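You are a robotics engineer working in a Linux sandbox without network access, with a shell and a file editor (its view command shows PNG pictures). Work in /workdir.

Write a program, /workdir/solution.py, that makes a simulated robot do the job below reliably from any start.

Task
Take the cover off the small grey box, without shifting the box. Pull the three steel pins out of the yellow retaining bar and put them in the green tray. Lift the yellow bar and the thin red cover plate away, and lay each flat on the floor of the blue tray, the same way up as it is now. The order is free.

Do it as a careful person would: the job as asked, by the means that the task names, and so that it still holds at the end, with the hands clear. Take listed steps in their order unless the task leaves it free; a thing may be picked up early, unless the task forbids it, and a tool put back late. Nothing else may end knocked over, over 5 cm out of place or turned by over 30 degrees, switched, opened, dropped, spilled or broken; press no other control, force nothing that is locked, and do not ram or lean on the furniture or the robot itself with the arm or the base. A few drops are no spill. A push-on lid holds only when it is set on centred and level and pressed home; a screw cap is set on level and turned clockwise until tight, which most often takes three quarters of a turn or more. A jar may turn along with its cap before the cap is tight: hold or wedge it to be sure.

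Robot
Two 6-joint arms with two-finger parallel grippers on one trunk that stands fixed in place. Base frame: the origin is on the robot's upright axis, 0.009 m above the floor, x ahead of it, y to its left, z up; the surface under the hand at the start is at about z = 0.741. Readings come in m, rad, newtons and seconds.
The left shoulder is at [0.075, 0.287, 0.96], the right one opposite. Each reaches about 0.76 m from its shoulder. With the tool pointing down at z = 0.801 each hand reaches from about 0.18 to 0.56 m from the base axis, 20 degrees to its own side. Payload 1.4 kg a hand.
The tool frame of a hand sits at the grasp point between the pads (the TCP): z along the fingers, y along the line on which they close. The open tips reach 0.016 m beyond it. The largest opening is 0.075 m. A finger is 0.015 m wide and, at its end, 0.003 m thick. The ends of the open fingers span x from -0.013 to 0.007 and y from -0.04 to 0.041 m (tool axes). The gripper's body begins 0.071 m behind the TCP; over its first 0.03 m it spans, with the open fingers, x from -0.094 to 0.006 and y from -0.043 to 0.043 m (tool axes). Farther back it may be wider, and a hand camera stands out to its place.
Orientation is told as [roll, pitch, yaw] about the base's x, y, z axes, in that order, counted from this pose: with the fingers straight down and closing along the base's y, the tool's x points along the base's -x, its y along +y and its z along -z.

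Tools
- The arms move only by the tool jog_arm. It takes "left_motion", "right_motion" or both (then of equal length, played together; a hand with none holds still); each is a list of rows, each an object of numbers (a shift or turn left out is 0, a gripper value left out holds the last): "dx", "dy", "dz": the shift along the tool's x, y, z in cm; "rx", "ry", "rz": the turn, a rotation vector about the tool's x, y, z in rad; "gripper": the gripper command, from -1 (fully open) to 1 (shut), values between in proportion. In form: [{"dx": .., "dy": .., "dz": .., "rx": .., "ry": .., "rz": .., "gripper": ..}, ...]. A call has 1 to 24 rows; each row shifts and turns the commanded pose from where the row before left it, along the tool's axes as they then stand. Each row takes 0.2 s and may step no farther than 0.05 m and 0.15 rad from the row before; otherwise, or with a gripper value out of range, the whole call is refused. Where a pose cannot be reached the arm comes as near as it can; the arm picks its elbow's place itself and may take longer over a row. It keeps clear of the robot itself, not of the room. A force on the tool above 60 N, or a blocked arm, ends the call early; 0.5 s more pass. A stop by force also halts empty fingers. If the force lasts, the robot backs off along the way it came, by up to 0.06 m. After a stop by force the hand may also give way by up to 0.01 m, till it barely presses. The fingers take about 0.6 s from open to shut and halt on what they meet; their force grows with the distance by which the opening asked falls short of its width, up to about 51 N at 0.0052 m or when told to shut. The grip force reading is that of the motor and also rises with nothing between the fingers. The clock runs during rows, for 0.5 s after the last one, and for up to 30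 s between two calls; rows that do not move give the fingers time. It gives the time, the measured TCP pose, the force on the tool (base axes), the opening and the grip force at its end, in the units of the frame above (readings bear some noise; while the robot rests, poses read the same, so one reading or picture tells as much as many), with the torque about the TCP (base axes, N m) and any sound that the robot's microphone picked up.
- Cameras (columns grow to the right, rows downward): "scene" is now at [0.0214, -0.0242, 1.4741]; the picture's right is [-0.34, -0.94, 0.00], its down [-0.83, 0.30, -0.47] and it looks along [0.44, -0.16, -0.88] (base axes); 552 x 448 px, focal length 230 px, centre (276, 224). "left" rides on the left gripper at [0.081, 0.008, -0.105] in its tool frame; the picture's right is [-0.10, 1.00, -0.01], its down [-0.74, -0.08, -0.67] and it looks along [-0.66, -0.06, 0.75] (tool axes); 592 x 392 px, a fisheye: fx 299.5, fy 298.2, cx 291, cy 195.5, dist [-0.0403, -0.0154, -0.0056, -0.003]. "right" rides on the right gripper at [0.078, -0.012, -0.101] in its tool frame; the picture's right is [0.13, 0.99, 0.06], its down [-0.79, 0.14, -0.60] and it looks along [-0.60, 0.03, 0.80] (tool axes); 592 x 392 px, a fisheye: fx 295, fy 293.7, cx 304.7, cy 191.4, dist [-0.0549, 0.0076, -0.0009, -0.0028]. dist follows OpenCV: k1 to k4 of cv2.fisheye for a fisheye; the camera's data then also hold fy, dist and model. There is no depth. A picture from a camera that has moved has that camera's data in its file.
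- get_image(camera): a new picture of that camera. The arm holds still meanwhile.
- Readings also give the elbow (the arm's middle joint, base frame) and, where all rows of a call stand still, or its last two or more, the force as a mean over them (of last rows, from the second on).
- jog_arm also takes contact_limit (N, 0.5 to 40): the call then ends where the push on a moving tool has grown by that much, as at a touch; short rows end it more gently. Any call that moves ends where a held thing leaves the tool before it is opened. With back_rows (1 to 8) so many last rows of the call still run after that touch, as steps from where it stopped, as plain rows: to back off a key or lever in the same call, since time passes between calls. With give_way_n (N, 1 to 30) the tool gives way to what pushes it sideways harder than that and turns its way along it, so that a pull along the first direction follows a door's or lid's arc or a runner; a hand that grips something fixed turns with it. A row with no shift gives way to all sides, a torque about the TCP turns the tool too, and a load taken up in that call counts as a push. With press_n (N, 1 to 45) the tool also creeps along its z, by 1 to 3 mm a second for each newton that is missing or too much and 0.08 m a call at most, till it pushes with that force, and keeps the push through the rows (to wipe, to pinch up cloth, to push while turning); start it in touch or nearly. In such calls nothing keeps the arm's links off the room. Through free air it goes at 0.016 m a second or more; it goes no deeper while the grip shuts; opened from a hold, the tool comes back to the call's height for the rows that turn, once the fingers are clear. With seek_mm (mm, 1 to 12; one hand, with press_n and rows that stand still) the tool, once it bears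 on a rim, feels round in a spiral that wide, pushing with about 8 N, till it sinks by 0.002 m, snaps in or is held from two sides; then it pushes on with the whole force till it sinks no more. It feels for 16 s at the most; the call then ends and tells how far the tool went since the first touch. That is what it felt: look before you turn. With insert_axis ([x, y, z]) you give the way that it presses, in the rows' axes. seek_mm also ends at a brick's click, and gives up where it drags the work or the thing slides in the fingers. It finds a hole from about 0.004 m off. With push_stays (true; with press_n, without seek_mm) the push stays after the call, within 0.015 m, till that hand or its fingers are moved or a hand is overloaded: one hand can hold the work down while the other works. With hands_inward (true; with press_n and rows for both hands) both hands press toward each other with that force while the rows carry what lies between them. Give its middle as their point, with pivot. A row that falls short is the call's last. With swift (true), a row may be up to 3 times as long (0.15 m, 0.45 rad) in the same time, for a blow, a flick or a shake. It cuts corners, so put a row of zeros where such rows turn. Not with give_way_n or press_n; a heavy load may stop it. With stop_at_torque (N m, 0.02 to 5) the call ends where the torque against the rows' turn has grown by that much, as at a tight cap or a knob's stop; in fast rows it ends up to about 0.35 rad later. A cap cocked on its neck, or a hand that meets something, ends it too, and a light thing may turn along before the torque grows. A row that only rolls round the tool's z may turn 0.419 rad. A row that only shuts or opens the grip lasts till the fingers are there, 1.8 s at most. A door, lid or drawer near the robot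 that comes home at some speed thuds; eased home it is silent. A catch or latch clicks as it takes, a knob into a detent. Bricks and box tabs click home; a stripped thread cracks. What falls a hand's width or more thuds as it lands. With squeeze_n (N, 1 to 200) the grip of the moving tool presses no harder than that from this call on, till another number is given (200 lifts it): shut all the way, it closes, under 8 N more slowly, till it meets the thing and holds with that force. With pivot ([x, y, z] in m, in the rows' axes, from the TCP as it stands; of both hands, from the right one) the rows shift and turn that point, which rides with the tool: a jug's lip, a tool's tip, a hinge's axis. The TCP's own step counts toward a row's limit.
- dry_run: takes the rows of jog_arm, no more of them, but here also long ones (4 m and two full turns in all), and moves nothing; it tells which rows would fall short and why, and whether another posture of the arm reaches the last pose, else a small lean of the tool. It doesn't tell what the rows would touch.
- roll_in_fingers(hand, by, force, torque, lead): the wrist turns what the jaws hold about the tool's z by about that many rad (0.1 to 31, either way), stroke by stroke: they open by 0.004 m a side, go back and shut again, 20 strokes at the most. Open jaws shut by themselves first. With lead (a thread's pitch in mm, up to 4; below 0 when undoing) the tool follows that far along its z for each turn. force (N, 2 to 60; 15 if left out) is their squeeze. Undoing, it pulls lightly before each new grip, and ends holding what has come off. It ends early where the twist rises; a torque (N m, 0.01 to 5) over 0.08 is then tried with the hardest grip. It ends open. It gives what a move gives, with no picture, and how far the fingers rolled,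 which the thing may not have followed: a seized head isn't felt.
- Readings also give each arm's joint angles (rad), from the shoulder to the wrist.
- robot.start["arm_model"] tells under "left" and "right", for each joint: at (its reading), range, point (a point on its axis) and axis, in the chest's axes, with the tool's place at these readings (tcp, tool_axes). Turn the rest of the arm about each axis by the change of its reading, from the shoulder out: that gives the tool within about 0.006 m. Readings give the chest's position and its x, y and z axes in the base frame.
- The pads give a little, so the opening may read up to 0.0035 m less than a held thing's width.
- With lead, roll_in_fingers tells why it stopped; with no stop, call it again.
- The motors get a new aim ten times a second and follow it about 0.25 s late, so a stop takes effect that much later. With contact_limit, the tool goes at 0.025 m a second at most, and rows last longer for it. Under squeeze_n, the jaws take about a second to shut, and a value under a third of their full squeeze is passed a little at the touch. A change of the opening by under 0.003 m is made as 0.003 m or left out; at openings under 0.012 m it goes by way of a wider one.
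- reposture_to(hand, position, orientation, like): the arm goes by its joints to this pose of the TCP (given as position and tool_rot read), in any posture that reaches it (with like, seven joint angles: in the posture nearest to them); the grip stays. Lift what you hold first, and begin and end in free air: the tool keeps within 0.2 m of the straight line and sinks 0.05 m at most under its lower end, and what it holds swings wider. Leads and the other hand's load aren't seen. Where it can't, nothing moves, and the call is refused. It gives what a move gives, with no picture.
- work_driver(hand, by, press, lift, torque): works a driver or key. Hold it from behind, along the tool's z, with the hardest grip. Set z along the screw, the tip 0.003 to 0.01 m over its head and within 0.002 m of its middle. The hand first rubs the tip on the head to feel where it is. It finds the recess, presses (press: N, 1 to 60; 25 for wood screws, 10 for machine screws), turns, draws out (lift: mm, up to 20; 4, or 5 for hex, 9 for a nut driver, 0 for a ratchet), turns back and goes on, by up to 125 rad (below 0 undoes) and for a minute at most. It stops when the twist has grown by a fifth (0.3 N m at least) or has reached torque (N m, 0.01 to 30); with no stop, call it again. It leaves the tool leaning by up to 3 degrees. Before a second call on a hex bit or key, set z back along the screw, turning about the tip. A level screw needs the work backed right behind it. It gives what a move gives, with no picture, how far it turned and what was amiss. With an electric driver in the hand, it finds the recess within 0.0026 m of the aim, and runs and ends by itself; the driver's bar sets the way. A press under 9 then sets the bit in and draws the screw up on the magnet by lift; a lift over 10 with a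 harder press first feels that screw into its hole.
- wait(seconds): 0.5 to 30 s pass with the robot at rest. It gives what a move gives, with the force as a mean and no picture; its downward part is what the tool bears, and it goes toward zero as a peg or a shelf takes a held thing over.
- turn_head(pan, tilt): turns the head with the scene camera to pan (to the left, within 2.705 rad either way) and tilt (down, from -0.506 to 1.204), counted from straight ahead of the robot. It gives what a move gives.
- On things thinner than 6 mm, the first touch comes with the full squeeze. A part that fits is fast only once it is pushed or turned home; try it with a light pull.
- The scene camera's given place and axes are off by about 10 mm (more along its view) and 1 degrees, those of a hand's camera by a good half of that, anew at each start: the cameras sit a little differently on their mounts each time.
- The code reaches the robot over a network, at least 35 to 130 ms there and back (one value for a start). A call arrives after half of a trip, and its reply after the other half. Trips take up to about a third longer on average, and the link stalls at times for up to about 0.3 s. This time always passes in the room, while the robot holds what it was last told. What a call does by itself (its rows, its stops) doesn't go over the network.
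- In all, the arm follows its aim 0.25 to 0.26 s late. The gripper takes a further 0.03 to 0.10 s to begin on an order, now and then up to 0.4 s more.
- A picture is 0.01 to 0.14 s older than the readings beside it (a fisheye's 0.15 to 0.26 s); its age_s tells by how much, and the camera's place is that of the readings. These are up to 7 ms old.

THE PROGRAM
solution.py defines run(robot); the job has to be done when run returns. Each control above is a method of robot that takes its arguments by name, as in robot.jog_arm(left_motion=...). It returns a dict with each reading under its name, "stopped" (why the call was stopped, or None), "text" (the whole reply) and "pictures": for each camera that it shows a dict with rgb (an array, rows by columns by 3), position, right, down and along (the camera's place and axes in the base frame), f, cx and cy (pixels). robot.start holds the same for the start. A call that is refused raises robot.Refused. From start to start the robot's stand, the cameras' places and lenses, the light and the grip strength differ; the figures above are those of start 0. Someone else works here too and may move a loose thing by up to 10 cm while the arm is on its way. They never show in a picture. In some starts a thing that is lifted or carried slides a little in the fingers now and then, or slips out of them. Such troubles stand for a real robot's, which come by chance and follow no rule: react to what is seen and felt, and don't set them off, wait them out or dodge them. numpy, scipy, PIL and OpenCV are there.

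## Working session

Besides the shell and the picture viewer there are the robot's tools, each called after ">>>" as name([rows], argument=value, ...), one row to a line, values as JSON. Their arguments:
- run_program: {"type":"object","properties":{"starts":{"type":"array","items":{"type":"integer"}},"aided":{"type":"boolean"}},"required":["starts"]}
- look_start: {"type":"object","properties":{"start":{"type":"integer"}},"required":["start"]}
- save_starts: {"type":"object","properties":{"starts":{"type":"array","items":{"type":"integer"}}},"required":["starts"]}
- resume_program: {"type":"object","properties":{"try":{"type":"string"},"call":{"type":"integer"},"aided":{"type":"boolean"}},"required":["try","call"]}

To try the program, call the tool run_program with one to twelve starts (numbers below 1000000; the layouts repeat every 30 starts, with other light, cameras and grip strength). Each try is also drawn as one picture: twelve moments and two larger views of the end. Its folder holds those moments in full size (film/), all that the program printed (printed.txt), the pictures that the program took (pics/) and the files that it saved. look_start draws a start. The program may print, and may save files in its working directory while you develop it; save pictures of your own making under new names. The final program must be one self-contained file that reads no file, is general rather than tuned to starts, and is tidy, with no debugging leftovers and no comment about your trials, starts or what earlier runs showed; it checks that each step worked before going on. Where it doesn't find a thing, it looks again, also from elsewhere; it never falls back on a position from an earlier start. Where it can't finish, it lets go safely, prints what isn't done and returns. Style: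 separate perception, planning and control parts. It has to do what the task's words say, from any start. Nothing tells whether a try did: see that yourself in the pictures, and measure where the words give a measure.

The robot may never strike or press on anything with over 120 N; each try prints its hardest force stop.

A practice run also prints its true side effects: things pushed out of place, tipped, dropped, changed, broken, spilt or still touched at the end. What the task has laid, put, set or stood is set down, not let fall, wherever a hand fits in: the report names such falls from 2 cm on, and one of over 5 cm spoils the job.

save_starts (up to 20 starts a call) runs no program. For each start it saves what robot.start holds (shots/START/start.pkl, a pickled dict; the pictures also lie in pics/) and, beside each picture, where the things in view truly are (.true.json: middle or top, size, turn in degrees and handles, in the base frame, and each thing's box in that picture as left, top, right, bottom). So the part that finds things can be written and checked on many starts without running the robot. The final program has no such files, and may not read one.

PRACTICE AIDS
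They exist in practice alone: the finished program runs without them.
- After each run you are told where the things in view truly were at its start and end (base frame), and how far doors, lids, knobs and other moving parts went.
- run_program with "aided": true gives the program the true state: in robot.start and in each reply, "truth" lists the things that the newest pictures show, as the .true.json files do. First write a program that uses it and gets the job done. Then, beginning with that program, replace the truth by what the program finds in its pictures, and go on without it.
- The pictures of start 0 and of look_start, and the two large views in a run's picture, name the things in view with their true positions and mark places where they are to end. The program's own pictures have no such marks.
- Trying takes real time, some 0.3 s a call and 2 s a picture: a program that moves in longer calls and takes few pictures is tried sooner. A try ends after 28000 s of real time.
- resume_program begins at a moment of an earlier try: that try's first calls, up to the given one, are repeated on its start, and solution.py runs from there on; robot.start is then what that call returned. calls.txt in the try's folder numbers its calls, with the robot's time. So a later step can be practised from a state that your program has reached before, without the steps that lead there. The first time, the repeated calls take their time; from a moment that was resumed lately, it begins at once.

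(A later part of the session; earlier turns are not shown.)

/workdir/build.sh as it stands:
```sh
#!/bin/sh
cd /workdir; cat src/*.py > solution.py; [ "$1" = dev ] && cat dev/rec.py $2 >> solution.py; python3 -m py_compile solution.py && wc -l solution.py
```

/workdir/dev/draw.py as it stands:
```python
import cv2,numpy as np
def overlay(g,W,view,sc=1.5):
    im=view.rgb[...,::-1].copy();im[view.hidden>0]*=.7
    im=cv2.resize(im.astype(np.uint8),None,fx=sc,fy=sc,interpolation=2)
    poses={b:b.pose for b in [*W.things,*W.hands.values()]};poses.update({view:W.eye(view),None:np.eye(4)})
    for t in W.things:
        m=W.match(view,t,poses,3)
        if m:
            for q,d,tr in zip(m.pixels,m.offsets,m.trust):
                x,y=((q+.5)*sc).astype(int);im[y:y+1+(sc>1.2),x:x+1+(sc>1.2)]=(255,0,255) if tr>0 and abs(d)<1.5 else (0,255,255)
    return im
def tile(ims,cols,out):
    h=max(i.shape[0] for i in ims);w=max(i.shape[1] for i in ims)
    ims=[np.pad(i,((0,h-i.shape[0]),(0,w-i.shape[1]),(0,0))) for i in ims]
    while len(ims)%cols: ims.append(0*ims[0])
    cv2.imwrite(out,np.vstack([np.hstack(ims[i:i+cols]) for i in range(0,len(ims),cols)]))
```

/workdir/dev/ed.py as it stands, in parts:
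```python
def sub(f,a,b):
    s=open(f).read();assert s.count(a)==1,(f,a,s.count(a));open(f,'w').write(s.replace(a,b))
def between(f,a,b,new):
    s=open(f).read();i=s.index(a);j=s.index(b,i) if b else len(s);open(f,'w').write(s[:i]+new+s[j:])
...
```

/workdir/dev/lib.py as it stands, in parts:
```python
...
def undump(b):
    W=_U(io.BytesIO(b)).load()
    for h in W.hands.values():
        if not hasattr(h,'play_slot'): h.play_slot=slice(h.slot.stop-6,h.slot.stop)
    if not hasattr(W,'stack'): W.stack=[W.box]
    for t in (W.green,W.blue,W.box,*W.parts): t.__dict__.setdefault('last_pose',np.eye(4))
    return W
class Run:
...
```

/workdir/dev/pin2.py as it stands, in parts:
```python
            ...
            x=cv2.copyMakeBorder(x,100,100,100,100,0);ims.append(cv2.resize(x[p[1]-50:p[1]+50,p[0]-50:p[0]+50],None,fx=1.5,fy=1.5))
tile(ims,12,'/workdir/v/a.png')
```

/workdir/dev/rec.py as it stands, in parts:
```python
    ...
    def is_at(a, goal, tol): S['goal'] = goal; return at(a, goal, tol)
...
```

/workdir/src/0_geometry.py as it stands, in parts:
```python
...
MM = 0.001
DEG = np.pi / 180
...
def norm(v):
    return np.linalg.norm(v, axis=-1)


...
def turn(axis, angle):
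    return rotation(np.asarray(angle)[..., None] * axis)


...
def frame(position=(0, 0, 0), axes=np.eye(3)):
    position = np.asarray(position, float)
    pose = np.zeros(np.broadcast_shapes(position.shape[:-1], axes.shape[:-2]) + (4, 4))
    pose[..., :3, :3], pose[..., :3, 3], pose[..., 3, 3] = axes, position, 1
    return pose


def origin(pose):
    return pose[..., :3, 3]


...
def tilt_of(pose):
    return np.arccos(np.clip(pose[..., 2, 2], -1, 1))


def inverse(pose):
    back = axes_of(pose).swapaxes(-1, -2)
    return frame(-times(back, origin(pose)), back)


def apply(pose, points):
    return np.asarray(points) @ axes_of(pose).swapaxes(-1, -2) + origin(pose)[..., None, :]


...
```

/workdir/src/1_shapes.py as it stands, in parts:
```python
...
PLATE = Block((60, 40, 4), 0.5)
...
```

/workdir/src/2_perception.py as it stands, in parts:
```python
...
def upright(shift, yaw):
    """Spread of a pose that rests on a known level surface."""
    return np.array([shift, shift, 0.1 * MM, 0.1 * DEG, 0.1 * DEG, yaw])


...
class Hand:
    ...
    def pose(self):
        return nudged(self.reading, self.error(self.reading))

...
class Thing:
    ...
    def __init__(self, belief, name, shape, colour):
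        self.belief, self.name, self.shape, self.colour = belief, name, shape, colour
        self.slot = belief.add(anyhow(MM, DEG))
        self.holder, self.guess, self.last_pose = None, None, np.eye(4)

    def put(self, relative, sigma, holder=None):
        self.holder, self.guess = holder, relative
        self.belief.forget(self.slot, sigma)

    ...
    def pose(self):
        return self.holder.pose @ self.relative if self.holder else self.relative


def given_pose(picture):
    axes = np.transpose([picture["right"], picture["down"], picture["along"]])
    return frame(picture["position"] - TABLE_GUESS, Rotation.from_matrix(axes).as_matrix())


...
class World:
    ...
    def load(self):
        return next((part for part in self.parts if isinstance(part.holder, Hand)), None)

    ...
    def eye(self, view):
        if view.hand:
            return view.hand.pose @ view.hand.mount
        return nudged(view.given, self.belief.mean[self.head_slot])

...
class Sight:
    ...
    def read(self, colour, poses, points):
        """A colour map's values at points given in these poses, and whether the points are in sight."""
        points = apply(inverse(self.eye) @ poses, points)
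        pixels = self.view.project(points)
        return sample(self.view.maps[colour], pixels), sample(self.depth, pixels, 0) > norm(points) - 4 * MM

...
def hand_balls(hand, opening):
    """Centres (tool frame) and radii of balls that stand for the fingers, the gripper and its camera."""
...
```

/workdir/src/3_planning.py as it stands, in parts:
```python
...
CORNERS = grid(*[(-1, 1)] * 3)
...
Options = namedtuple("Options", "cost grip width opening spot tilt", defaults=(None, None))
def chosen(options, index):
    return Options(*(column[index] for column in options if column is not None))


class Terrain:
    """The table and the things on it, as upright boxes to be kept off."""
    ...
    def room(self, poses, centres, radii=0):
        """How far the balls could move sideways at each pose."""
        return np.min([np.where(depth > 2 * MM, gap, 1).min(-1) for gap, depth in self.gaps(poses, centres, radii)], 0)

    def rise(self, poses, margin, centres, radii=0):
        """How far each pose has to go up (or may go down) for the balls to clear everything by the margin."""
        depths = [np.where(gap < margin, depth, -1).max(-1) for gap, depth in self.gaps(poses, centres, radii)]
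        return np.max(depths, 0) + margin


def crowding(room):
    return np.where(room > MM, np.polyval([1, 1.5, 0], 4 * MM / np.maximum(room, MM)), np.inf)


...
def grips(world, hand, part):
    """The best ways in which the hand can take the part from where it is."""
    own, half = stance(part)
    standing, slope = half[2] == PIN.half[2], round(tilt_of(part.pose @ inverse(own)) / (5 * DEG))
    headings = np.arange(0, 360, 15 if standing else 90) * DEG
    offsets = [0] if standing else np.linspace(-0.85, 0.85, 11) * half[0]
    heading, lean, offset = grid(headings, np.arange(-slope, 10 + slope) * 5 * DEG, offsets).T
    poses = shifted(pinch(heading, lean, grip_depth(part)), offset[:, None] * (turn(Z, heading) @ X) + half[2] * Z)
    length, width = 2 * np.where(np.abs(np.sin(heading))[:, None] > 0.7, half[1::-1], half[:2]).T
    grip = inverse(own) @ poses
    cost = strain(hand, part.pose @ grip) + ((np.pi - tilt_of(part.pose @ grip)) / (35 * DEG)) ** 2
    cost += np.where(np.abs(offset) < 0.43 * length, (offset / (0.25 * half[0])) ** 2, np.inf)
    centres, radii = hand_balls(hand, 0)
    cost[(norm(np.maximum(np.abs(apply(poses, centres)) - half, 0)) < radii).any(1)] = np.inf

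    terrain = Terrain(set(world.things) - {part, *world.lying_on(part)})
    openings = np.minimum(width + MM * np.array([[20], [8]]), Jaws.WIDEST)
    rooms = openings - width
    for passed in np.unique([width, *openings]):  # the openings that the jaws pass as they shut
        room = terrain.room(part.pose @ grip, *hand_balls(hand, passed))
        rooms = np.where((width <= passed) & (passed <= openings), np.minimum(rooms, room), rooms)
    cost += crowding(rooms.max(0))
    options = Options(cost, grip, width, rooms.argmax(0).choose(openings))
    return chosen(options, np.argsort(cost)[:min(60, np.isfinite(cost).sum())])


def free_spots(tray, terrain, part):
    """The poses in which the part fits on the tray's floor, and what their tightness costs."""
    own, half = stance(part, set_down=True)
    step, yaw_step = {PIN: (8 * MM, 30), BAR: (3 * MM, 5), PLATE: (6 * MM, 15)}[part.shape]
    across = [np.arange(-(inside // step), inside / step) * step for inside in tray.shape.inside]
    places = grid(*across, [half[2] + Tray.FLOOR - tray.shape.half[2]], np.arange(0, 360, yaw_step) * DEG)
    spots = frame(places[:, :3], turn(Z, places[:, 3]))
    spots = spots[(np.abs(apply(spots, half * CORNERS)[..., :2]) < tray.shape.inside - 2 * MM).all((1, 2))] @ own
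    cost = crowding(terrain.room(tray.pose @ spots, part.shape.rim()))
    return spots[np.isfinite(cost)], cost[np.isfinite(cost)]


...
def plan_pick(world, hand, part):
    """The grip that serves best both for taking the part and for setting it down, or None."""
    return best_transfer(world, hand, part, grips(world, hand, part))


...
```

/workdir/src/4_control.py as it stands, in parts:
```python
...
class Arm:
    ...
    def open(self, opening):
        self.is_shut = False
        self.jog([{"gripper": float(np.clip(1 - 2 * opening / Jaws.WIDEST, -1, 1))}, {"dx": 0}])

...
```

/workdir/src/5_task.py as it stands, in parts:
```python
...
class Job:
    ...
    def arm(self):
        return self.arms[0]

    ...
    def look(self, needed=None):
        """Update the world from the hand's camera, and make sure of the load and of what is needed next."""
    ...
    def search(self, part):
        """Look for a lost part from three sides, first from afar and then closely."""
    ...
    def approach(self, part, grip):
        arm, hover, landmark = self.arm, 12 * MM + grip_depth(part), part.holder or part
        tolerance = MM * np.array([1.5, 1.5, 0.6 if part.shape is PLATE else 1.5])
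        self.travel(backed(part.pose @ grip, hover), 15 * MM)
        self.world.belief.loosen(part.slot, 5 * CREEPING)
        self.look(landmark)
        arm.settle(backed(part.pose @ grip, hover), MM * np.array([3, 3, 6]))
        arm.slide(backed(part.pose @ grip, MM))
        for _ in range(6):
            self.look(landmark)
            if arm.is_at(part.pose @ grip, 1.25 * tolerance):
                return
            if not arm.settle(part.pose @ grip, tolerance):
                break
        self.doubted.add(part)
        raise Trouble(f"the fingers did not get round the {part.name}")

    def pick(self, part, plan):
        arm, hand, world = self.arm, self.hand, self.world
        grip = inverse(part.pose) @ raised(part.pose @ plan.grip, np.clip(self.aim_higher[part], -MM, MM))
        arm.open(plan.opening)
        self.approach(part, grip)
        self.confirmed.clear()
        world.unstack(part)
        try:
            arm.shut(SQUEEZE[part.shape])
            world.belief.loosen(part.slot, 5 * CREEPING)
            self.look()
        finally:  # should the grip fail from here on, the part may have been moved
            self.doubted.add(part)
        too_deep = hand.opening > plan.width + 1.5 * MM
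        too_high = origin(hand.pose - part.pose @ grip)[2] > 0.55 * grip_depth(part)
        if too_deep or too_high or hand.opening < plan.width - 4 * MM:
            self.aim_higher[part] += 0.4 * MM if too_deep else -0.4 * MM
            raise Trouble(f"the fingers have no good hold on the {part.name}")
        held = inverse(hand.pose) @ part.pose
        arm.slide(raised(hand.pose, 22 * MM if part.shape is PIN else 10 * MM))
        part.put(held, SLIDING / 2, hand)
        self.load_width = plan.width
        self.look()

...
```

```bash
cd /workdir && ls runs/028_start300018/pics | grep -c png; ls runs/028_start300018/pics | tail -4; grep -n reposture runs/028_start300018/calls.txt; awk '/get_image/{n++; print n": "$0}' runs/028_start300018/calls.txt | sed -n 50,100p | tr '\n' ';'; cat dev/lib.py
```

```text
107
716_right.json
716_right.png
735_right.json
735_right.png
1:1 0.8 s reposture_to
2:2 1.7 s reposture_to
138:138 221.3 s reposture_to
223:223 370.9 s reposture_to
50: 197 330.2 s get_image;51: 204 340.1 s get_image;52: 215 355.7 s get_image;53: 217 358.9 s get_image;54: 220 362.4 s get_image;55: 233 387.4 s get_image;56: 236 392.8 s get_image;57: 239 398.2 s get_image;58: 242 407.1 s get_image;59: 245 412.5 s get_image;60: 248 418.0 s get_image;61: 252 427.0 s get_image;62: 258 435.1 s get_image;63: 276 466.8 s get_image;64: 280 474.7 s get_image;65: 283 478.4 s get_image;66: 294 493.9 s get_image;67: 313 527.0 s get_image;68: 317 534.8 s get_image;69: 320 538.5 s get_image;70: 331 553.7 s get_image;71: 342 569.2 s get_image;72: 353 584.4 s get_image;73: 364 599.7 s get_image;74: 383 633.2 s get_image;75: 387 641.0 s get_image;76: 394 650.8 s get_image;77: 413 683.7 s get_image;78: 418 692.8 s get_image;79: 421 696.5 s get_image;80: 432 711.9 s get_image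;81: 443 727.2 s get_image;82: 454 742.6 s get_image;83: 466 759.0 s get_image;84: 477 774.5 s get_image;85: 495 806.9 s get_image;86: 499 814.6 s get_image;87: 512 833.5 s get_image;88: 530 865.1 s get_image;89: 534 872.9 s get_image;90: 538 877.8 s get_image;91: 549 893.5 s get_image;92: 560 909.1 s get_image;93: 571 924.5 s get_image;94: 589 956.5 s get_image;95: 593 964.3 s get_image;96: 596 968.0 s get_image;97: 614 999.7 s get_image;98: 618 1007.5 s get_image;99: 621 1011.2 s get_image;100: 632 1026.8 s get_image;import sys,pickle,time,glob,io,os,json
sys.path.insert(0,'/workdir/dev')
from draw import *
for f in sorted(glob.glob('/workdir/src/*.py')): exec(compile(open(f).read(),f,'exec'))
np.set_printoptions(precision=1,suppress=True,linewidth=200)
class _U(pickle.Unpickler):
    def persistent_load(s,k): return globals()[k]
def undump(b):
    W=_U(io.BytesIO(b)).load()
    for h in W.hands.values():
        if not hasattr(h,'play_slot'): h.play_slot=slice(h.slot.stop-6,h.slot.stop)
    if not hasattr(W,'stack'): W.stack=[W.box]
    for t in (W.green,W.blue,W.box,*W.parts): t.__dict__.setdefault('last_pose',np.eye(4))
    return W
class Run:
    def __init__(s,d):
        s.d=d if os.path.isdir(d) else '/workdir/runs/'+d
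        s.start,s.calls,s.looks=pickle.load(open(s.d+'/log.pkl','rb'))
        s.files=sorted([f for f in glob.glob(s.d+'/pics/*.png') if not os.path.basename(f).startswith('000_')],key=lambda f:int(os.path.basename(f).split('_')[0]))
    def file(s,i):
        l=s.looks[i];return s.files[l['n']-1] if l['n'] else f"{s.d}/pics/000_{l['cam']}.png"
    def pic(s,i): return dict(s.looks[i]['pic'],rgb=cv2.imread(s.file(i))[...,::-1].copy())
    def before(s,i):
        W=undump(s.looks[i]['world']);return W,W.view_of(s.looks[i]['cam'],s.pic(i))
    def after(s,i):
        W0,v=s.before(i)
        if 'after' not in s.looks[i]: return W0,v
        W=undump(s.looks[i]['after']);v.hand=W.hands.get(s.looks[i]['cam']);return W,v
```

View /workdir/runs/028_start300018/film.png

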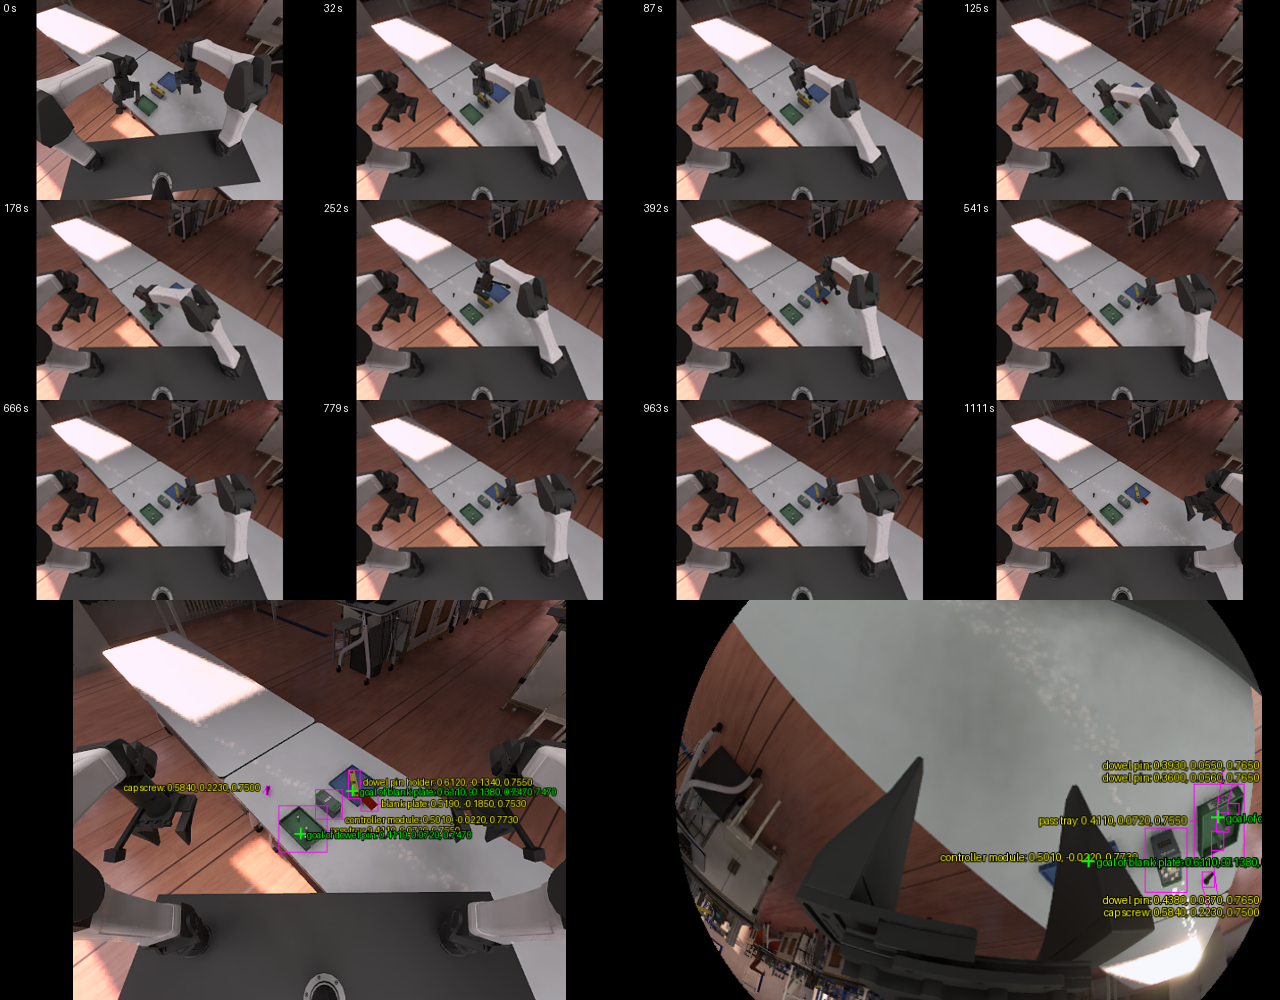

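```bash
cd /workdir && cat > /tmp/a.py <<'E'
import sys; sys.path.insert(0,'/workdir/dev')
from lib import *
d='/workdir/runs/028_start300018'
files=sorted([f for f in glob.glob(d+'/pics/*.png') if not os.path.basename(f).startswith('000_')],key=lambda f:int(os.path.basename(f).split('_')[0]))
print(len(files)); print(open(files[62].replace('.png','.json')).read()[:900])
ims=[]
for i in (58,59,60,61,62,64,65,66,73):
    im=cv2.imread(files[i-1]);im=cv2.resize(im,None,fx=.8,fy=.8);cv2.putText(im,str(i),(5,14),0,.5,(255,255,255),1);ims.append(im)
tile(ims,3,'/workdir/v/a.png')
for i in range(60,len(files)):
    j=json.load(open(files[i].replace('.png','.json')))
    print(i+1,np.array(j['position'])*1e3,np.round(j['along'],3).tolist())
E
OMP_NUM_THREADS=1 python3 /tmp/a.py
```

```text
104
{"position": [0.415, -0.211, 0.9496], "right": [-0.3965, 0.9127, -0.0983], "down": [0.5526, 0.3229, 0.7684], "along": [0.7331, 0.2504, -0.6324], "f": 280.7, "cx": 312.9, "cy": 192.4, "fy": 279.5, "dist": [-0.0298, -0.0094, 0.0006, -0.003], "model": "fisheye", "age_s": 0.217}
61 [ 409.2 -119.3  839.5] [0.76, -0.542, -0.358]
62 [ 407.4 -113.9  819.4] [0.778, -0.562, -0.283]
63 [ 415.  -211.   949.6] [0.733, 0.25, -0.632]
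64 [ 405.  -120.5  839.3] [0.772, -0.521, -0.363]
65 [ 409.3 -118.7  828.6] [0.774, -0.52, -0.36]
66 [ 409.2 -118.1  827. ] [0.775, -0.524, -0.354]
67 [ 415.4 -210.3  947.6] [0.734, 0.248, -0.632]
68 [ 403.5 -121.4  837.4] [0.775, -0.519, -0.36]
69 [ 410.1 -118.9  828.6] [0.775, -0.522, -0.356]
70 [ 409.6 -118.3  827.7] [0.777, -0.522, -0.352]
71 [ 410.3 -118.3  827.6] [0.773, -0.526, -0.354]
72 [ 409.7 -118.9  826.8] [0.777, -0.524, -0.35]
73 [ 409.9 -118.7  827.2] [0.775, -0.522, -0.356]
74 [ 415.1 -211.8  947.5] [0.728, 0.249, -0.638]
75 [ 402.4 -121.5  836.6] [0.773, -0.519, -0.365]
76 [ 410.2 -116.5  828.5] [0.778, -0.518, -0.354]
77 [ 416.5 -211.6  949.4] [0.736, 0.251, -0.628]
78 [ 405.8 -120.5  839.3] [0.774, -0.522, -0.359]
79 [ 407.4 -119.3  828.2] [0.772, -0.523, -0.36]
80 [ 407.1 -119.5  827.5] [0.774, -0.521, -0.359]
81 [ 407.2 -119.1  827. ] [0.774, -0.522, -0.358]
82 [ 407.6 -119.3  826.7] [0.772, -0.524, -0.36]
83 [ 407.9 -118.7  826.6] [0.771, -0.524, -0.361]
84 [ 408.  -119.1  826.1] [0.771, -0.524, -0.361]
85 [ 425.7 -206.6  926.5] [0.753, 0.261, -0.604]
86 [ 410.6 -120.2  830.4] [0.784, -0.52, -0.34]
87 [ 413.6 -117.3  827.7] [0.781, -0.52, -0.346]
88 [ 417.5 -211.9  948.2] [0.74, 0.258, -0.622]
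89 [ 404.  -120.9  837.8] [0.772, -0.526, -0.357]
90 [ 409.7 -118.7  828.6] [0.774, -0.521, -0.361]
91 [ 409.5 -118.9  827.8] [0.774, -0.524, -0.356]
92 [ 409.7 -118.8  827.3] [0.773, -0.525, -0.355]
93 [ 409.  -118.9  827. ] [0.776, -0.522, -0.354]
94 [ 416.9 -212.5  946.3] [0.732, 0.25, -0.634]
95 [ 403.5 -120.7  838.8] [0.773, -0.522, -0.361]
96 [ 407.7 -119.9  827.8] [0.777, -0.52, -0.356]
97 [ 416.9 -211.5  947.3] [0.736, 0.254, -0.627]
98 [ 404.5 -121.3  840.6] [0.773, -0.523, -0.359]
99 [ 407.6 -119.5  827.9] [0.776, -0.52, -0.358]
100 [ 409.6 -118.1  826.5] [0.78, -0.521, -0.347]
101 [ 415.3 -210.5  947. ] [0.731, 0.252, -0.634]
102 [ 405.1 -120.9  838.1] [0.773, -0.523, -0.359]
103 [ 409.8 -119.2  828.2] [0.778, -0.52, -0.352]
104 [ 417.  -211.9  948.9] [0.734, 0.253, -0.63]
```

View /workdir/v/a.png

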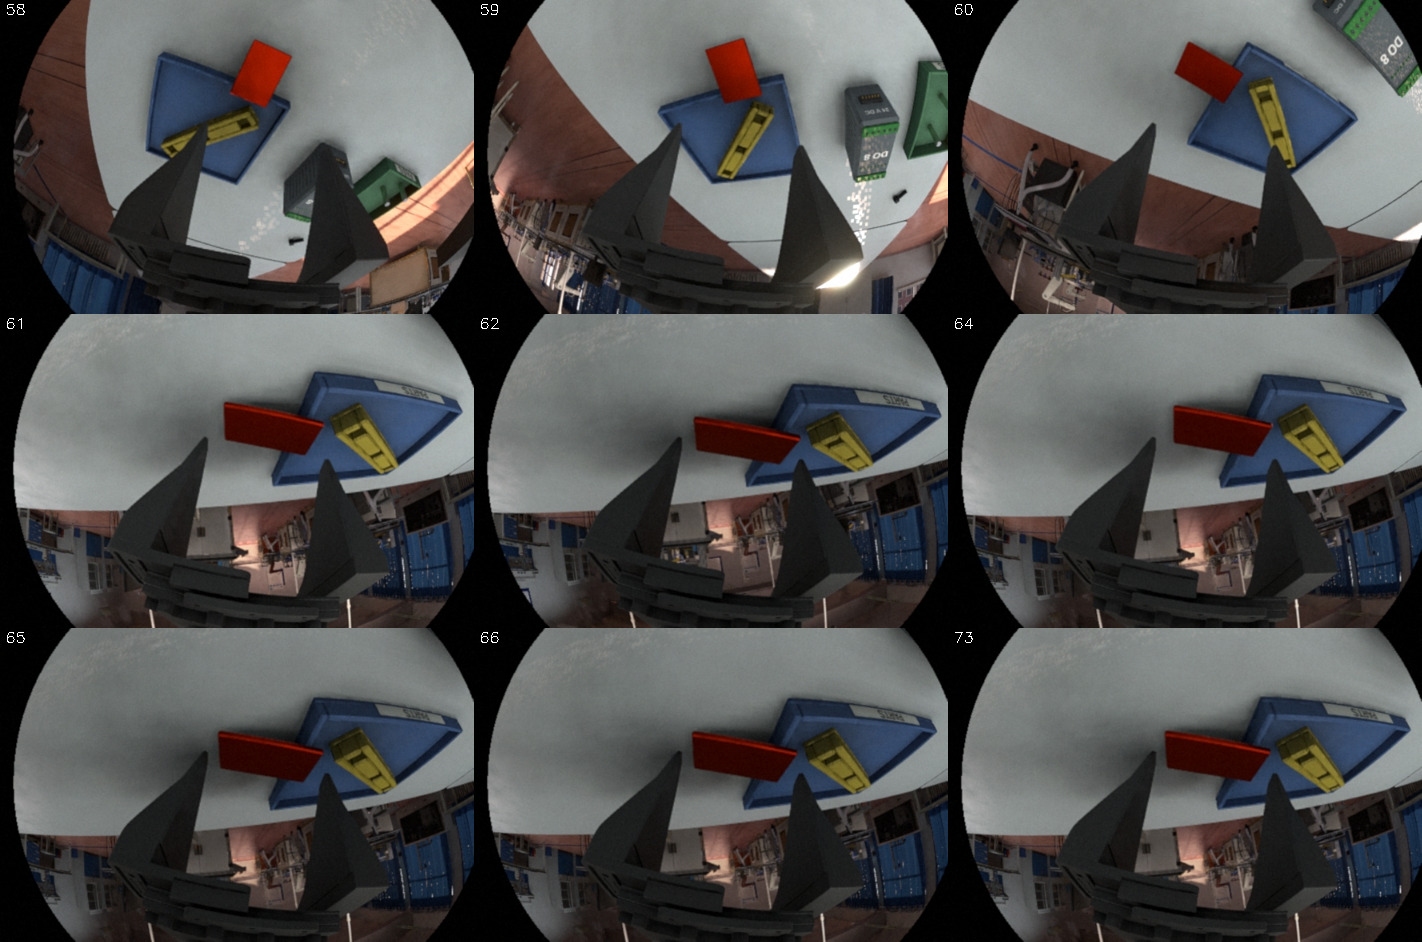

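```bash
cd /workdir && cat dev/drop1.py; echo ------; cat dev/drop2.py; echo -----; cat dev/ed.py; sed -n 30,195p src/0_geometry.py
```

```text
_place = Job.place
_DROP = dict(which=('yellow bar', 'red plate'), lo=0.08, hi=0.9)
def _dropping(self, part):
    if not hasattr(self, 'rng'):
        self.rng = np.random.default_rng(int(abs(self.robot.start['pictures']['right']['f']) * 1e4 + abs(self.robot.start['left_position'][1]) * 1e7)); self.dropped = set()
    if part.name in _DROP['which'] and part not in self.dropped:
        self.dropped.add(part)
        w = self.world; tray = w.tray_for(part)
        plan = plan_place(w, self.hand, part, self.load_width)
        path = plan_carry(w, self.hand, raised(tray.pose @ plan.spot @ plan.tilt @ inverse(part.relative), 2 * tray.shape.half[2] + 8 * MM))
        f = self.rng.uniform(_DROP['lo'], _DROP['hi'])
        self.arm.follow(path[:int(f * len(path)) + 1])
        print('DROP', part.name, round(f, 2), (origin(inverse(w.box.pose) @ part.pose) * 1e3 + [0, 0, 30]).round())
        self.arm.open(self.load_width + 8 * MM)
        part.lose()
        raise Trouble('injected')
    _place(self, part)
Job.place = _dropping
------

_place = Job.place
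_DROP = dict(which=('pin 1', 'pin 3'), lo=0.0, hi=0.9)
def _dropping(self, part):
    if not hasattr(self, 'rng'):
        self.rng = np.random.default_rng(int(abs(self.robot.start['pictures']['right']['f']) * 1e4 + abs(self.robot.start['left_position'][1]) * 1e7)); self.dropped = set()
    if part.name in _DROP['which'] and part not in self.dropped:
        self.dropped.add(part)
        w = self.world; tray = w.tray_for(part)
        plan = plan_place(w, self.hand, part, self.load_width)
        path = plan_carry(w, self.hand, raised(tray.pose @ plan.spot @ plan.tilt @ inverse(part.relative), 2 * tray.shape.half[2] + 8 * MM))
        f = self.rng.uniform(_DROP['lo'], _DROP['hi'])
        self.arm.follow(path[:int(f * len(path)) + 1])
        print('DROP', part.name, round(f, 2), (origin(inverse(w.box.pose) @ part.pose) * 1e3 + [0, 0, 30]).round())
        self.arm.open(self.load_width + 8 * MM)
        part.lose()
        raise Trouble('injected')
    _place(self, part)
Job.place = _dropping
-----
def sub(f,a,b):
    s=open(f).read();assert s.count(a)==1,(f,a,s.count(a));open(f,'w').write(s.replace(a,b))
def between(f,a,b,new):
    s=open(f).read();i=s.index(a);j=s.index(b,i) if b else len(s);open(f,'w').write(s[:i]+new+s[j:])
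G,S,P,L,C,T=['/workdir/src/'+n+'.py' for n in('0_geometry','1_shapes','2_perception','3_planning','4_control','5_task')]
    return np.linalg.norm(v, axis=-1)


def unit(v):
    return v / (norm(v)[..., None] + 1e-12)


def dot(a, b):
    return (a * b).sum(-1)


def times(matrix, v):
    return (matrix @ np.asarray(v)[..., None])[..., 0]


def rotation(vector):
    vector = np.asarray(vector, float)
    return Rotation.from_rotvec(vector.reshape(-1, 3)).as_matrix().reshape(vector.shape + (3,))


def turn(axis, angle):
    return rotation(np.asarray(angle)[..., None] * axis)


def angle_about(axis, a, b):
    """The turn about the axis that takes direction a to direction b."""
    return np.arctan2(dot(np.cross(a, b), axis), dot(a, b) - dot(a, axis) * dot(b, axis))


def frame(position=(0, 0, 0), axes=np.eye(3)):
    position = np.asarray(position, float)
    pose = np.zeros(np.broadcast_shapes(position.shape[:-1], axes.shape[:-2]) + (4, 4))
    pose[..., :3, :3], pose[..., :3, 3], pose[..., 3, 3] = axes, position, 1
    return pose


def origin(pose):
    return pose[..., :3, 3]


def axes_of(pose):
    return pose[..., :3, :3]


def tilt_of(pose):
    return np.arccos(np.clip(pose[..., 2, 2], -1, 1))


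def inverse(pose):
    back = axes_of(pose).swapaxes(-1, -2)
    return frame(-times(back, origin(pose)), back)


def apply(pose, points):
    return np.asarray(points) @ axes_of(pose).swapaxes(-1, -2) + origin(pose)[..., None, :]


def shifted(pose, shift):
    return frame(origin(pose) + shift, axes_of(pose))


def raised(pose, height):
    return shifted(pose, np.asarray(height)[..., None] * Z)


def half_turned(pose, axis):
    return pose @ frame(axes=turn(axis, np.pi))


def nudged(pose, change):
    """The pose shifted by change[:3] and turned about its own origin by change[3:]."""
    return frame(origin(pose) + change[..., :3], rotation(change[..., 3:]) @ axes_of(pose))


def difference(goal, pose):
    """The nudge that takes the pose to the goal."""
    relative = axes_of(goal) @ axes_of(pose).swapaxes(-1, -2)
    vector = Rotation.from_matrix(relative.reshape(-1, 3, 3)).as_rotvec()
    return np.concatenate([origin(goal) - origin(pose), vector.reshape(relative.shape[:-1])], -1)


def line(start, goal, step, turn_step=0.1):
    """Evenly spaced poses after the start, up to and including the goal."""
    change = difference(goal, start)
    count = int(max(norm(change[:3]) / step, norm(change[3:]) / turn_step)) + 1
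    return nudged(start, np.arange(1, count + 1)[:, None] / count * change)


def polyline(corners, step):
    return np.concatenate([line(a, b, step) for a, b in zip(corners, corners[1:])])


def grid(*values):
    """Every combination of the values, one to a row."""
    return np.stack(np.meshgrid(*values, indexing="ij"), -1).reshape(-1, len(values))


def in_work_area(points):
    """Whether points lie in front of the robot and not far beyond its reach."""
    return (points[..., 0] > 0.2) & (np.abs(points[..., 1]) < 0.5) & (norm(points) < 0.9)


def hand_axes(heading, lean):
    """Tool axes with level jaws and the fingers leaning from straight down toward a heading."""
    return turn(Z, heading) @ turn(-Y, lean) @ TOOL_DOWN


class Kinematics:
    """One arm: a base yaw, three parallel pitch joints and two wrist axes that cross."""

    def __init__(self, start, side):
        model = start["arm_model"][side]
        used = [i for i, axis in enumerate(model["axis"]) if any(axis)]
        chest = np.array(start["chest position"]) - TABLE_GUESS
        self.home, self.limits, points, axes = (
            np.array(model[key], float)[used] for key in ("at", "range", "point", "axis"))
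        self.points, self.axes = points + chest, unit(axes)
        tool_axes = Rotation.from_matrix(np.transpose(model["tool_axes"])).as_matrix()
        self.tool = frame(model["tcp"] + chest, tool_axes)
        self.shoulder = self.points[0]

    def forward(self, q):
        """The tool's pose, a point on each joint's axis, and those axes."""
        carried, points, axes = np.broadcast_to(np.eye(4), q.shape[:-1] + (4, 4)), [], []
        for i, (point, axis) in enumerate(zip(self.points, self.axes)):
            points.append(times(axes_of(carried), point) + origin(carried))
            axes.append(times(axes_of(carried), axis))
            swing = turn(axis, q[..., i] - self.home[i])
            carried = carried @ frame(point - times(swing, point), swing)
        return carried @ self.tool, np.stack(points, -2), np.stack(axes, -2)

    def jacobian(self, q):
        pose, points, axes = self.forward(q)
        shifts = np.cross(axes, origin(pose)[..., None, :] - points)
        return np.concatenate([shifts, axes], -1).swapaxes(-1, -2)

    def solve(self, pose):
        """Joint angles for the pose; beyond reach they are those of the stretched arm."""
        p, (yaw_axis, pitch_axis, _, _, side_axis, roll_axis) = self.points, self.axes
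        crossing = p[5] + roll_axis * dot(p[4] - p[5], roll_axis)
        moved = pose @ inverse(self.tool)
        wrist = times(axes_of(moved), crossing) + origin(moved) - p[0]
        yaw = angle_about(yaw_axis, crossing - p[0], wrist)
        unturn = turn(yaw_axis, -yaw)
        rest = unturn @ axes_of(moved)
        pointing = times(rest, roll_axis)
        side = np.arccos(dot(pitch_axis, roll_axis)) - np.arccos(np.clip(dot(pitch_axis, pointing), -1, 1))
        side = side * np.sign(dot(pitch_axis, np.cross(side_axis, roll_axis)))
        pitch = angle_about(pitch_axis, times(turn(side_axis, side), roll_axis), pointing)
        roll = angle_about(roll_axis, pitch_axis @ rest, times(turn(side_axis, -side), pitch_axis))

        upper, fore = p[2] - p[1], p[3] - p[2]
        reach = times(unturn, wrist) + p[0] - p[1] - times(turn(pitch_axis, pitch), crossing - p[3])
        cosine = (dot(reach, reach) - upper @ upper - fore @ fore) / (2 * norm(upper) * norm(fore))
        bend = angle_about(pitch_axis, upper, fore)
        elbow = np.sign(bend) * np.arccos(np.clip(cosine, -1, 1)) - bend
        lift = angle_about(pitch_axis, upper + times(turn(pitch_axis, elbow), fore), reach)
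        q = self.home + np.stack([yaw, lift, elbow, pitch - lift - elbow, side, roll], -1)
        return (q + np.pi) % (2 * np.pi) - np.pi

    def slack(self, q):
        """The least angle left to a joint limit or to a nearly straight elbow."""
        to_limits = np.minimum(q - self.limits[:, 0], self.limits[:, 1] - q).min(-1)
        return np.minimum(to_limits, (q[..., 2] - 0.3) / 4)
```

```bash
cd /workdir && cp solution.py /tmp/clean_v2.py && ./build.sh dev
```

```text
1864 solution.py
```

>>> run_program(starts=[300018], aided=true)

```text
start 300018: the program ran to its end; ended at 382 s after 228 calls; force stops 0; side effects: none; picture: runs/029_start300018/film.png
truly, at the start (base frame, m): pass tray top [0.411, 0.072, 0.747], turned -46.0 degrees; dowel pin middle [0.501, -0.022, 0.829], turned -136.0 degrees; dowel pin middle [0.46, -0.061, 0.829], turned -136.0 degrees; dowel pin holder middle [0.501, -0.022, 0.815], turned -136.0 degrees; workpiece tray top [0.611, -0.138, 0.747], turned -136.0 degrees; blank plate middle [0.501, -0.022, 0.805], turned -136.0 degrees; controller module middle [0.501, -0.022, 0.773], turned -46.0 degrees; pass tray middle [0.411, 0.072, 0.755], turned -46.0 degrees; workpiece tray middle [0.611, -0.138, 0.75], turned -136.0 degrees; cap screw middle [0.584, 0.223, 0.75], turned -90.0 degrees
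truly, at the end (base frame, m): dowel pin middle [0.439, 0.088, 0.765], turned -137.0 degrees; pass tray top [0.411, 0.072, 0.747], turned -46.0 degrees; dowel pin middle [0.423, 0.062, 0.765], turned -166.0 degrees; dowel pin middle [0.391, 0.055, 0.765], turned -136.0 degrees; dowel pin holder middle [0.625, -0.151, 0.755], turned 73.0 degrees; workpiece tray top [0.611, -0.138, 0.747], turned -136.0 degrees; blank plate middle [0.569, -0.137, 0.749], turned -136.0 degrees; controller module middle [0.501, -0.022, 0.773], turned -46.0 degrees; pass tray middle [0.411, 0.072, 0.755], turned -46.0 degrees; cap screw middle [0.584, 0.223, 0.75], turned -90.0 degrees
Trouble: stopped in row 10 (right hand): the held thing left the tool; the commanded pose is now the measured one
Done: the pins are in the green tray, and the bar and the plate lie flat in the blue tray.
```

```bash
cd /workdir && cat > dev/lean.py <<'E'
import sys; sys.path.insert(0,'/workdir/dev')
from lib import *
R=Run('029_start300018');W=undump(R.looks[-1]['after']);h=W.hands['right']
def yaw_of(p): return np.arctan2(p[...,1,0],p[...,0,0])
off=origin(W.blue.pose)-[0.611,-0.138,0.007]
print('off',off*1e3)
W.bar.put(frame(np.array([0.612,-0.134,0.012])+off,turn(Z,4*DEG)),upright(MM,DEG))
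W.plate.put(frame(np.array([0.519,-0.185,0.0103])+off,turn(Z,44*DEG)@turn(-Y,16*DEG)),upright(MM,DEG))
print('low',apply(W.plate.pose,PLATE.half*CORNERS)[:,2].min()*1e3, origin(inverse(W.blue.pose)@W.plate.pose)*1e3)
T=Terrain(set(W.things)-{W.plate})
o=grips(W,h,W.plate)
def show(g):
    p=W.plate.pose@g.grip
    print(f'cost {g.cost:.2f} w {g.width*1e3:.0f}/{g.opening*1e3:.0f} lean {180-tilt_of(p)/DEG:.0f} head {yaw_of(-p)/DEG:.0f}',origin(g.grip)*1e3,'rise open %.1f shut %.1f'%tuple(T.rise(p,1e-4,*hand_balls(h,w))*1e3 for w in(g.opening,g.width)))
for i in range(0,len(o.cost),3): show(chosen(o,i))
p=plan_pick(W,h,W.plate);print('chosen');show(p)
E
OMP_NUM_THREADS=1 python3 dev/lean.py
```

```text
off [ 2.1  0.7 -0. ]
low 0.08107019796324728 [-99.3  28.6   3.4]
cost 0.51 w 40/60 lean 11 head 44 [ 3.1  0.  15.4] rise open -10.0 shut -10.0
cost 0.61 w 40/60 lean 6 head 44 [ 3.6  0.  15.4] rise open -10.5 shut -10.5
cost 0.75 w 40/60 lean 21 head 44 [ 1.1  0.  15.8] rise open -9.4 shut -9.4
cost 0.84 w 60/75 lean 19 head -43 [-0.  -3.6 15.4] rise open 0.6 shut -1.4
cost 0.93 w 40/60 lean 6 head 44 [-1.5  0.  15.4] rise open -9.1 shut -9.1
cost 0.96 w 60/75 lean 22 head -42 [-0.  -4.1 15.3] rise open 0.8 shut -1.3
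cost 1.00 w 40/60 lean 11 head 44 [-2.   0.  15.4] rise open -8.6 shut -8.6
cost 1.09 w 40/60 lean 16 head 44 [-3.1  0.  15.3] rise open -7.8 shut -7.8
cost 1.20 w 60/75 lean 16 head -46 [-0.  -7.1 15.3] rise open 0.4 shut -1.7
cost 1.21 w 60/75 lean 17 head -47 [-0.  -6.2 15.8] rise open 0.4 shut -1.7
cost 1.24 w 40/60 lean 21 head 44 [-4.   0.  15.8] rise open -8.0 shut -8.0
cost 1.26 w 60/75 lean 19 head -49 [-0.  -5.4 16.3] rise open 0.4 shut -1.7
cost 1.36 w 60/75 lean 22 head -50 [ 0.   5.6 16.6] rise open 0.4 shut -1.6
cost 1.42 w 60/75 lean 22 head -42 [ 0.   1.  15.3] rise open 0.8 shut -1.3
cost 1.44 w 60/75 lean 22 head -42 [-0.  -9.2 15.3] rise open 0.8 shut -1.3
cost 1.49 w 60/75 lean 25 head -52 [-0.  -3.9 16.7] rise open 0.5 shut -1.6
cost 1.67 w 60/75 lean 29 head -53 [-0.  -2.9 16.8] rise open 0.5 shut -1.5
cost 1.74 w 40/60 lean 41 head 44 [-2.2  0.  16.8] rise open -9.9 shut -9.9
cost 1.89 w 40/60 lean 36 head 44 [-6.3  0.  16.7] rise open -8.4 shut -8.4
cost 2.05 w 60/75 lean 22 head 130 [ 0.   4.1 15.3] rise open 0.8 shut -1.3
chosen
cost 3.72 w 60/75 lean 34 head -55 [ 0.   3.  16.7] rise open 0.6 shut -1.5
```

```bash
cd /workdir && cat dev/cases.py | head -50; grep -n "grips(\|plan_pick(" src/*.py
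```

```text
import sys; sys.path.insert(0,'/workdir/dev')
from lib import *
import re
NAMES={'pin':'dowel pin','yel':'dowel pin holder','red':'blank plate'}
def cases(pat,kind):
    for d in sorted(glob.glob(f'/workdir/runs/{pat}')):
        R=Run(d);L=open(d+'/log.txt').read().split('\n')
        for i,l in enumerate(L):
            if 'DROP '+kind in l:
                ids=[int(re.search(r'look (\d+)',x).group(1)) for x in L[i+2:i+5]]
                S=[R.after(j) for j in ids];W=S[-1][0]
                near=np.array(list(map(float,l.split('[')[-1][:-1].split())))*MM*[1,1,0]
                b=[t for k in R.looks[:ids[-1]+1] for t in k['truth'] if t['name']=='controller module'][-1]
                off=origin(W.box.pose)-b['centre']
                T={tuple(t['centre']):t for c in R.calls[R.looks[ids[0]]['call']-4:R.looks[ids[-1]]['call']+(14 if kind=='pin' else 99)] for t in c[2].get('truth',[]) if t['name']==NAMES[kind]}
                T=[dict(t,centre=t['centre']+off) for t in T.values()]
                name=l.split('DROP ')[1].split(' 0.')[0]
                yield os.path.basename(d),ids,W,[(v,w.eye(v)) for w,v in S],[p for p in W.parts if p.name==name][0],near,T
src/3_planning.py:104:def grips(world, hand, part):
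src/3_planning.py:173:    later = transfers(world, hand, world.plate, grips(world, hand, world.plate))
src/3_planning.py:198:def plan_pick(world, hand, part):
src/3_planning.py:200:    return best_transfer(world, hand, part, grips(world, hand, part))
src/5_task.py:162:        if plan := plan_pick(world, self.hand, part):
src/5_task.py:164:        elif plan_pick(world, self.arms[1].hand, part):
src/5_task.py:167:        elif part is world.plate and self.tries[part] < 3 and (plan := plan_pick(world, self.hand, world.bar)):
```

```bash
cd /workdir && grep -h "plan_pick red" runs/0[12]*/log.txt | awk '{print $10}' | sort | uniq -c; grep "plan_pick red.* w 60" runs/0[12]*/log.txt | cut -c6-170 | tail -30; grep -c "did not get round" runs/0[12]*/printed.txt | grep -v ":0"
```

```text
      4 
      4 40/48
    153 40/60
      1 60/68
      2 60/75
017_start33/log.txt:[307 t523] plan_pick red plate right cost 5.02 w 60/68 lean 1/15 head 131/130 grip [ 0.   9.4 15.2] spot [30. 42. -1.] yaw 0 tilt 0 q3 0.75/0.75 
022_start70/log.txt:[231 t379] plan_pick red plate right cost 12.84 w 60/75 lean 30/30 head -45/47 grip [ 0.   3.  16.7] spot [-48. -30.  -1.] yaw 90 tilt 0 q3 0.94/
026_start153/log.txt:[203 t321] plan_pick red plate right cost 3.59 w 60/75 lean 19/25 head -50/-49 grip [-0.  -2.2 16.8] spot [-30. -42.  -1.] yaw 180 tilt 0 q3 1.0
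runs/016_start29/printed.txt:4
runs/019_start48/printed.txt:1
runs/020_start50/printed.txt:1
runs/025_start138/printed.txt:1
runs/026_start149/printed.txt:1
runs/028_start300018/printed.txt:10
runs/028_start410059/printed.txt:1
```

```bash
cd /workdir && cat > dev/replan.py <<'E'
import sys; sys.path.insert(0,'/workdir/dev')
from lib import *
import re
def yaw_of(p): return np.arctan2(p[...,1,0],p[...,0,0])
out={}
for d in sorted(glob.glob('/workdir/runs/02[2456]*')):
    if not os.path.exists(d+'/log.pkl'): continue
    R=Run(d);k=None
    for l in open(d+'/log.txt'):
        if m:=re.search(r'\] look (\d+)',l): k=int(m.group(1))
        if (m:=re.search(r'plan_pick (red plate|yellow bar|pin 2) (right|left)',l)):
            W=undump(R.looks[k]['after']);h=W.hands[m.group(2)];part=[p for p in W.parts if p.name==m.group(1)][0]
            if not part.known: continue
            for t in W.parts: t.__dict__.setdefault('attempts',[])
            t0=time.process_time();p=plan_pick(W,h,part)
            if p is None: print(d[-12:],k,part.name,'NONE');continue
            hp=part.pose@p.grip
            print(d[-12:],k,part.name,f'w {p.width*1e3:.0f}/{p.opening*1e3:.0f} lean {180-tilt_of(hp)/DEG:.0f} head {yaw_of(-hp)/DEG:.0f}',origin(p.grip)*1e3,origin(p.spot)*1e3,f'| cost {p.cost:.2f} cpu {time.process_time()-t0:.1f}',flush=True)
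E
OMP_NUM_THREADS=1 python3 dev/replan.py > /tmp/old.txt 2>&1 &
sleep 5
python3 - <<'E'
import sys; sys.path.insert(0,'/workdir/dev')
from ed import *
sub(P,"""        self.holder, self.guess, self.last_pose = None, None, np.eye(4)
""","""        self.holder, self.guess, self.last_pose = None, None, np.eye(4)
        self.attempts = []  # the hand's pose in each attempt to take it
""")
sub(L,'''def grips(world, hand, part):
''','''def repetition(part, poses):
    """A cost for closing the jaws on the part where and as they have already failed twice."""
    alike = [(np.abs(poses[:, :3, 1] @ old[:3, 1]) > 0.9) & (norm(origin(poses - old)) < 0.04) for old in part.attempts]
    return 10 * np.maximum(np.sum(alike, 0) - 1, 0)


def grips(world, hand, part):
''')
between(L,"    rooms = openings - width\n","def free_spots",'''    tightness = crowding(openings - width)
    for passed in np.unique([width, *openings]):  # the openings that the jaws pass as they shut
        balls = hand_balls(hand, passed)
        scraping = np.clip(terrain.rise(part.pose @ grip, 2 * MM, *balls) / (0.6 * MM), 0, 6)
        tight = crowding(terrain.room(part.pose @ grip, *balls)) + scraping ** 2
        tightness = np.where((width <= passed) & (passed <= openings), np.maximum(tightness, tight), tightness)
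    cost += tightness.min(0) + repetition(part, part.pose @ grip)
    order = np.argsort(cost)[:np.isfinite(cost).sum()]
    best = np.concatenate([order[width[order] == across][:60] for across in np.unique(width)])
    return chosen(Options(cost, grip, width, tightness.argmin(0).choose(openings)), best)


''')
sub(T,"""        arm.open(plan.opening)
""","""        part.attempts.append(part.pose @ grip)
        arm.open(plan.opening)
""")
sub(T,"""        for _ in range(6):
            self.look(landmark)
            if arm.is_at(part.pose @ grip, 1.25 * tolerance):""","""        for lenience in (1.25, 1.25, 1.25, 1.5, 2):
            self.look(landmark)
            if arm.is_at(part.pose @ grip, lenience * tolerance):""")
sub('/workdir/dev/lib.py',"t.__dict__.setdefault('last_pose',np.eye(4))","t.__dict__.setdefault('last_pose',np.eye(4)); t.__dict__.setdefault('attempts',[])")
E
OMP_NUM_THREADS=1 python3 dev/lean.py | tail -2
OMP_NUM_THREADS=1 python3 dev/replan.py > /tmp/new.txt 2>&1; wait; wc -l /tmp/old.txt /tmp/new.txt; diff <(sed 's/|.*//' /tmp/old.txt) <(sed 's/|.*//' /tmp/new.txt) | grep '^[<>]' | head -40
```

```text
chosen
cost 3.81 w 40/60 lean 36 head 44 [-1.2  0.  16.7] rise open -9.8 shut -9.8
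  119 /tmp/old.txt
  119 /tmp/new.txt
  238 total
< /022_start66 32 yellow bar w 25/45 lean 20 head 42 [-2.5  0.  13.4] [ 0. -3.  5.] 
> /022_start66 32 yellow bar w 25/45 lean 20 head 42 [-2.5  0.  13.4] [0. 0. 5.] 
< /022_start69 30 yellow bar w 25/45 lean 20 head 39 [-2.5  0.  13.4] [ 0. -3.  5.] 
> /022_start69 30 yellow bar w 25/45 lean 20 head 39 [-2.5  0.  13.4] [-6.  0.  5.] 
< /022_start71 42 yellow bar w 25/45 lean 17 head 53 [-9.5  0.  10.3] [  0. -15.   5.] 
> /022_start71 42 yellow bar w 25/33 lean 22 head 53 [ 1.8 -0.  10.9] [  0. -15.   5.] 
< 024_start128 31 yellow bar w 25/45 lean 20 head 39 [-2.5  0.  13.4] [-6.  0.  5.] 
> 024_start128 31 yellow bar w 25/45 lean 20 head 39 [-2.5  0.  13.4] [0. 0. 5.] 
< 025_start134 30 yellow bar w 25/45 lean 20 head 42 [-2.5  0.  13.4] [-6.  0.  5.] 
> 025_start134 30 yellow bar w 25/45 lean 20 head 42 [-2.5  0.  13.4] [0. 0. 5.] 
< 025_start137 30 yellow bar w 25/45 lean 20 head 44 [-2.5  0.  13.4] [0. 0. 5.] 
> 025_start137 30 yellow bar w 25/45 lean 20 head 44 [-2.5  0.  13.4] [-6.  0.  5.] 
< 025_start139 30 yellow bar w 25/45 lean 25 head 49 [-3.1  0.  13.5] [-6.  0.  5.] 
> 025_start139 30 yellow bar w 25/45 lean 25 head 49 [-3.1  0.  13.5] [0. 0. 5.] 
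< 026_start150 29 yellow bar w 25/45 lean 20 head 50 [-2.5  0.  13.4] [0. 0. 5.] 
> 026_start150 29 yellow bar w 25/45 lean 20 head 50 [-2.5  0.  13.4] [ 0. -3.  5.] 
```

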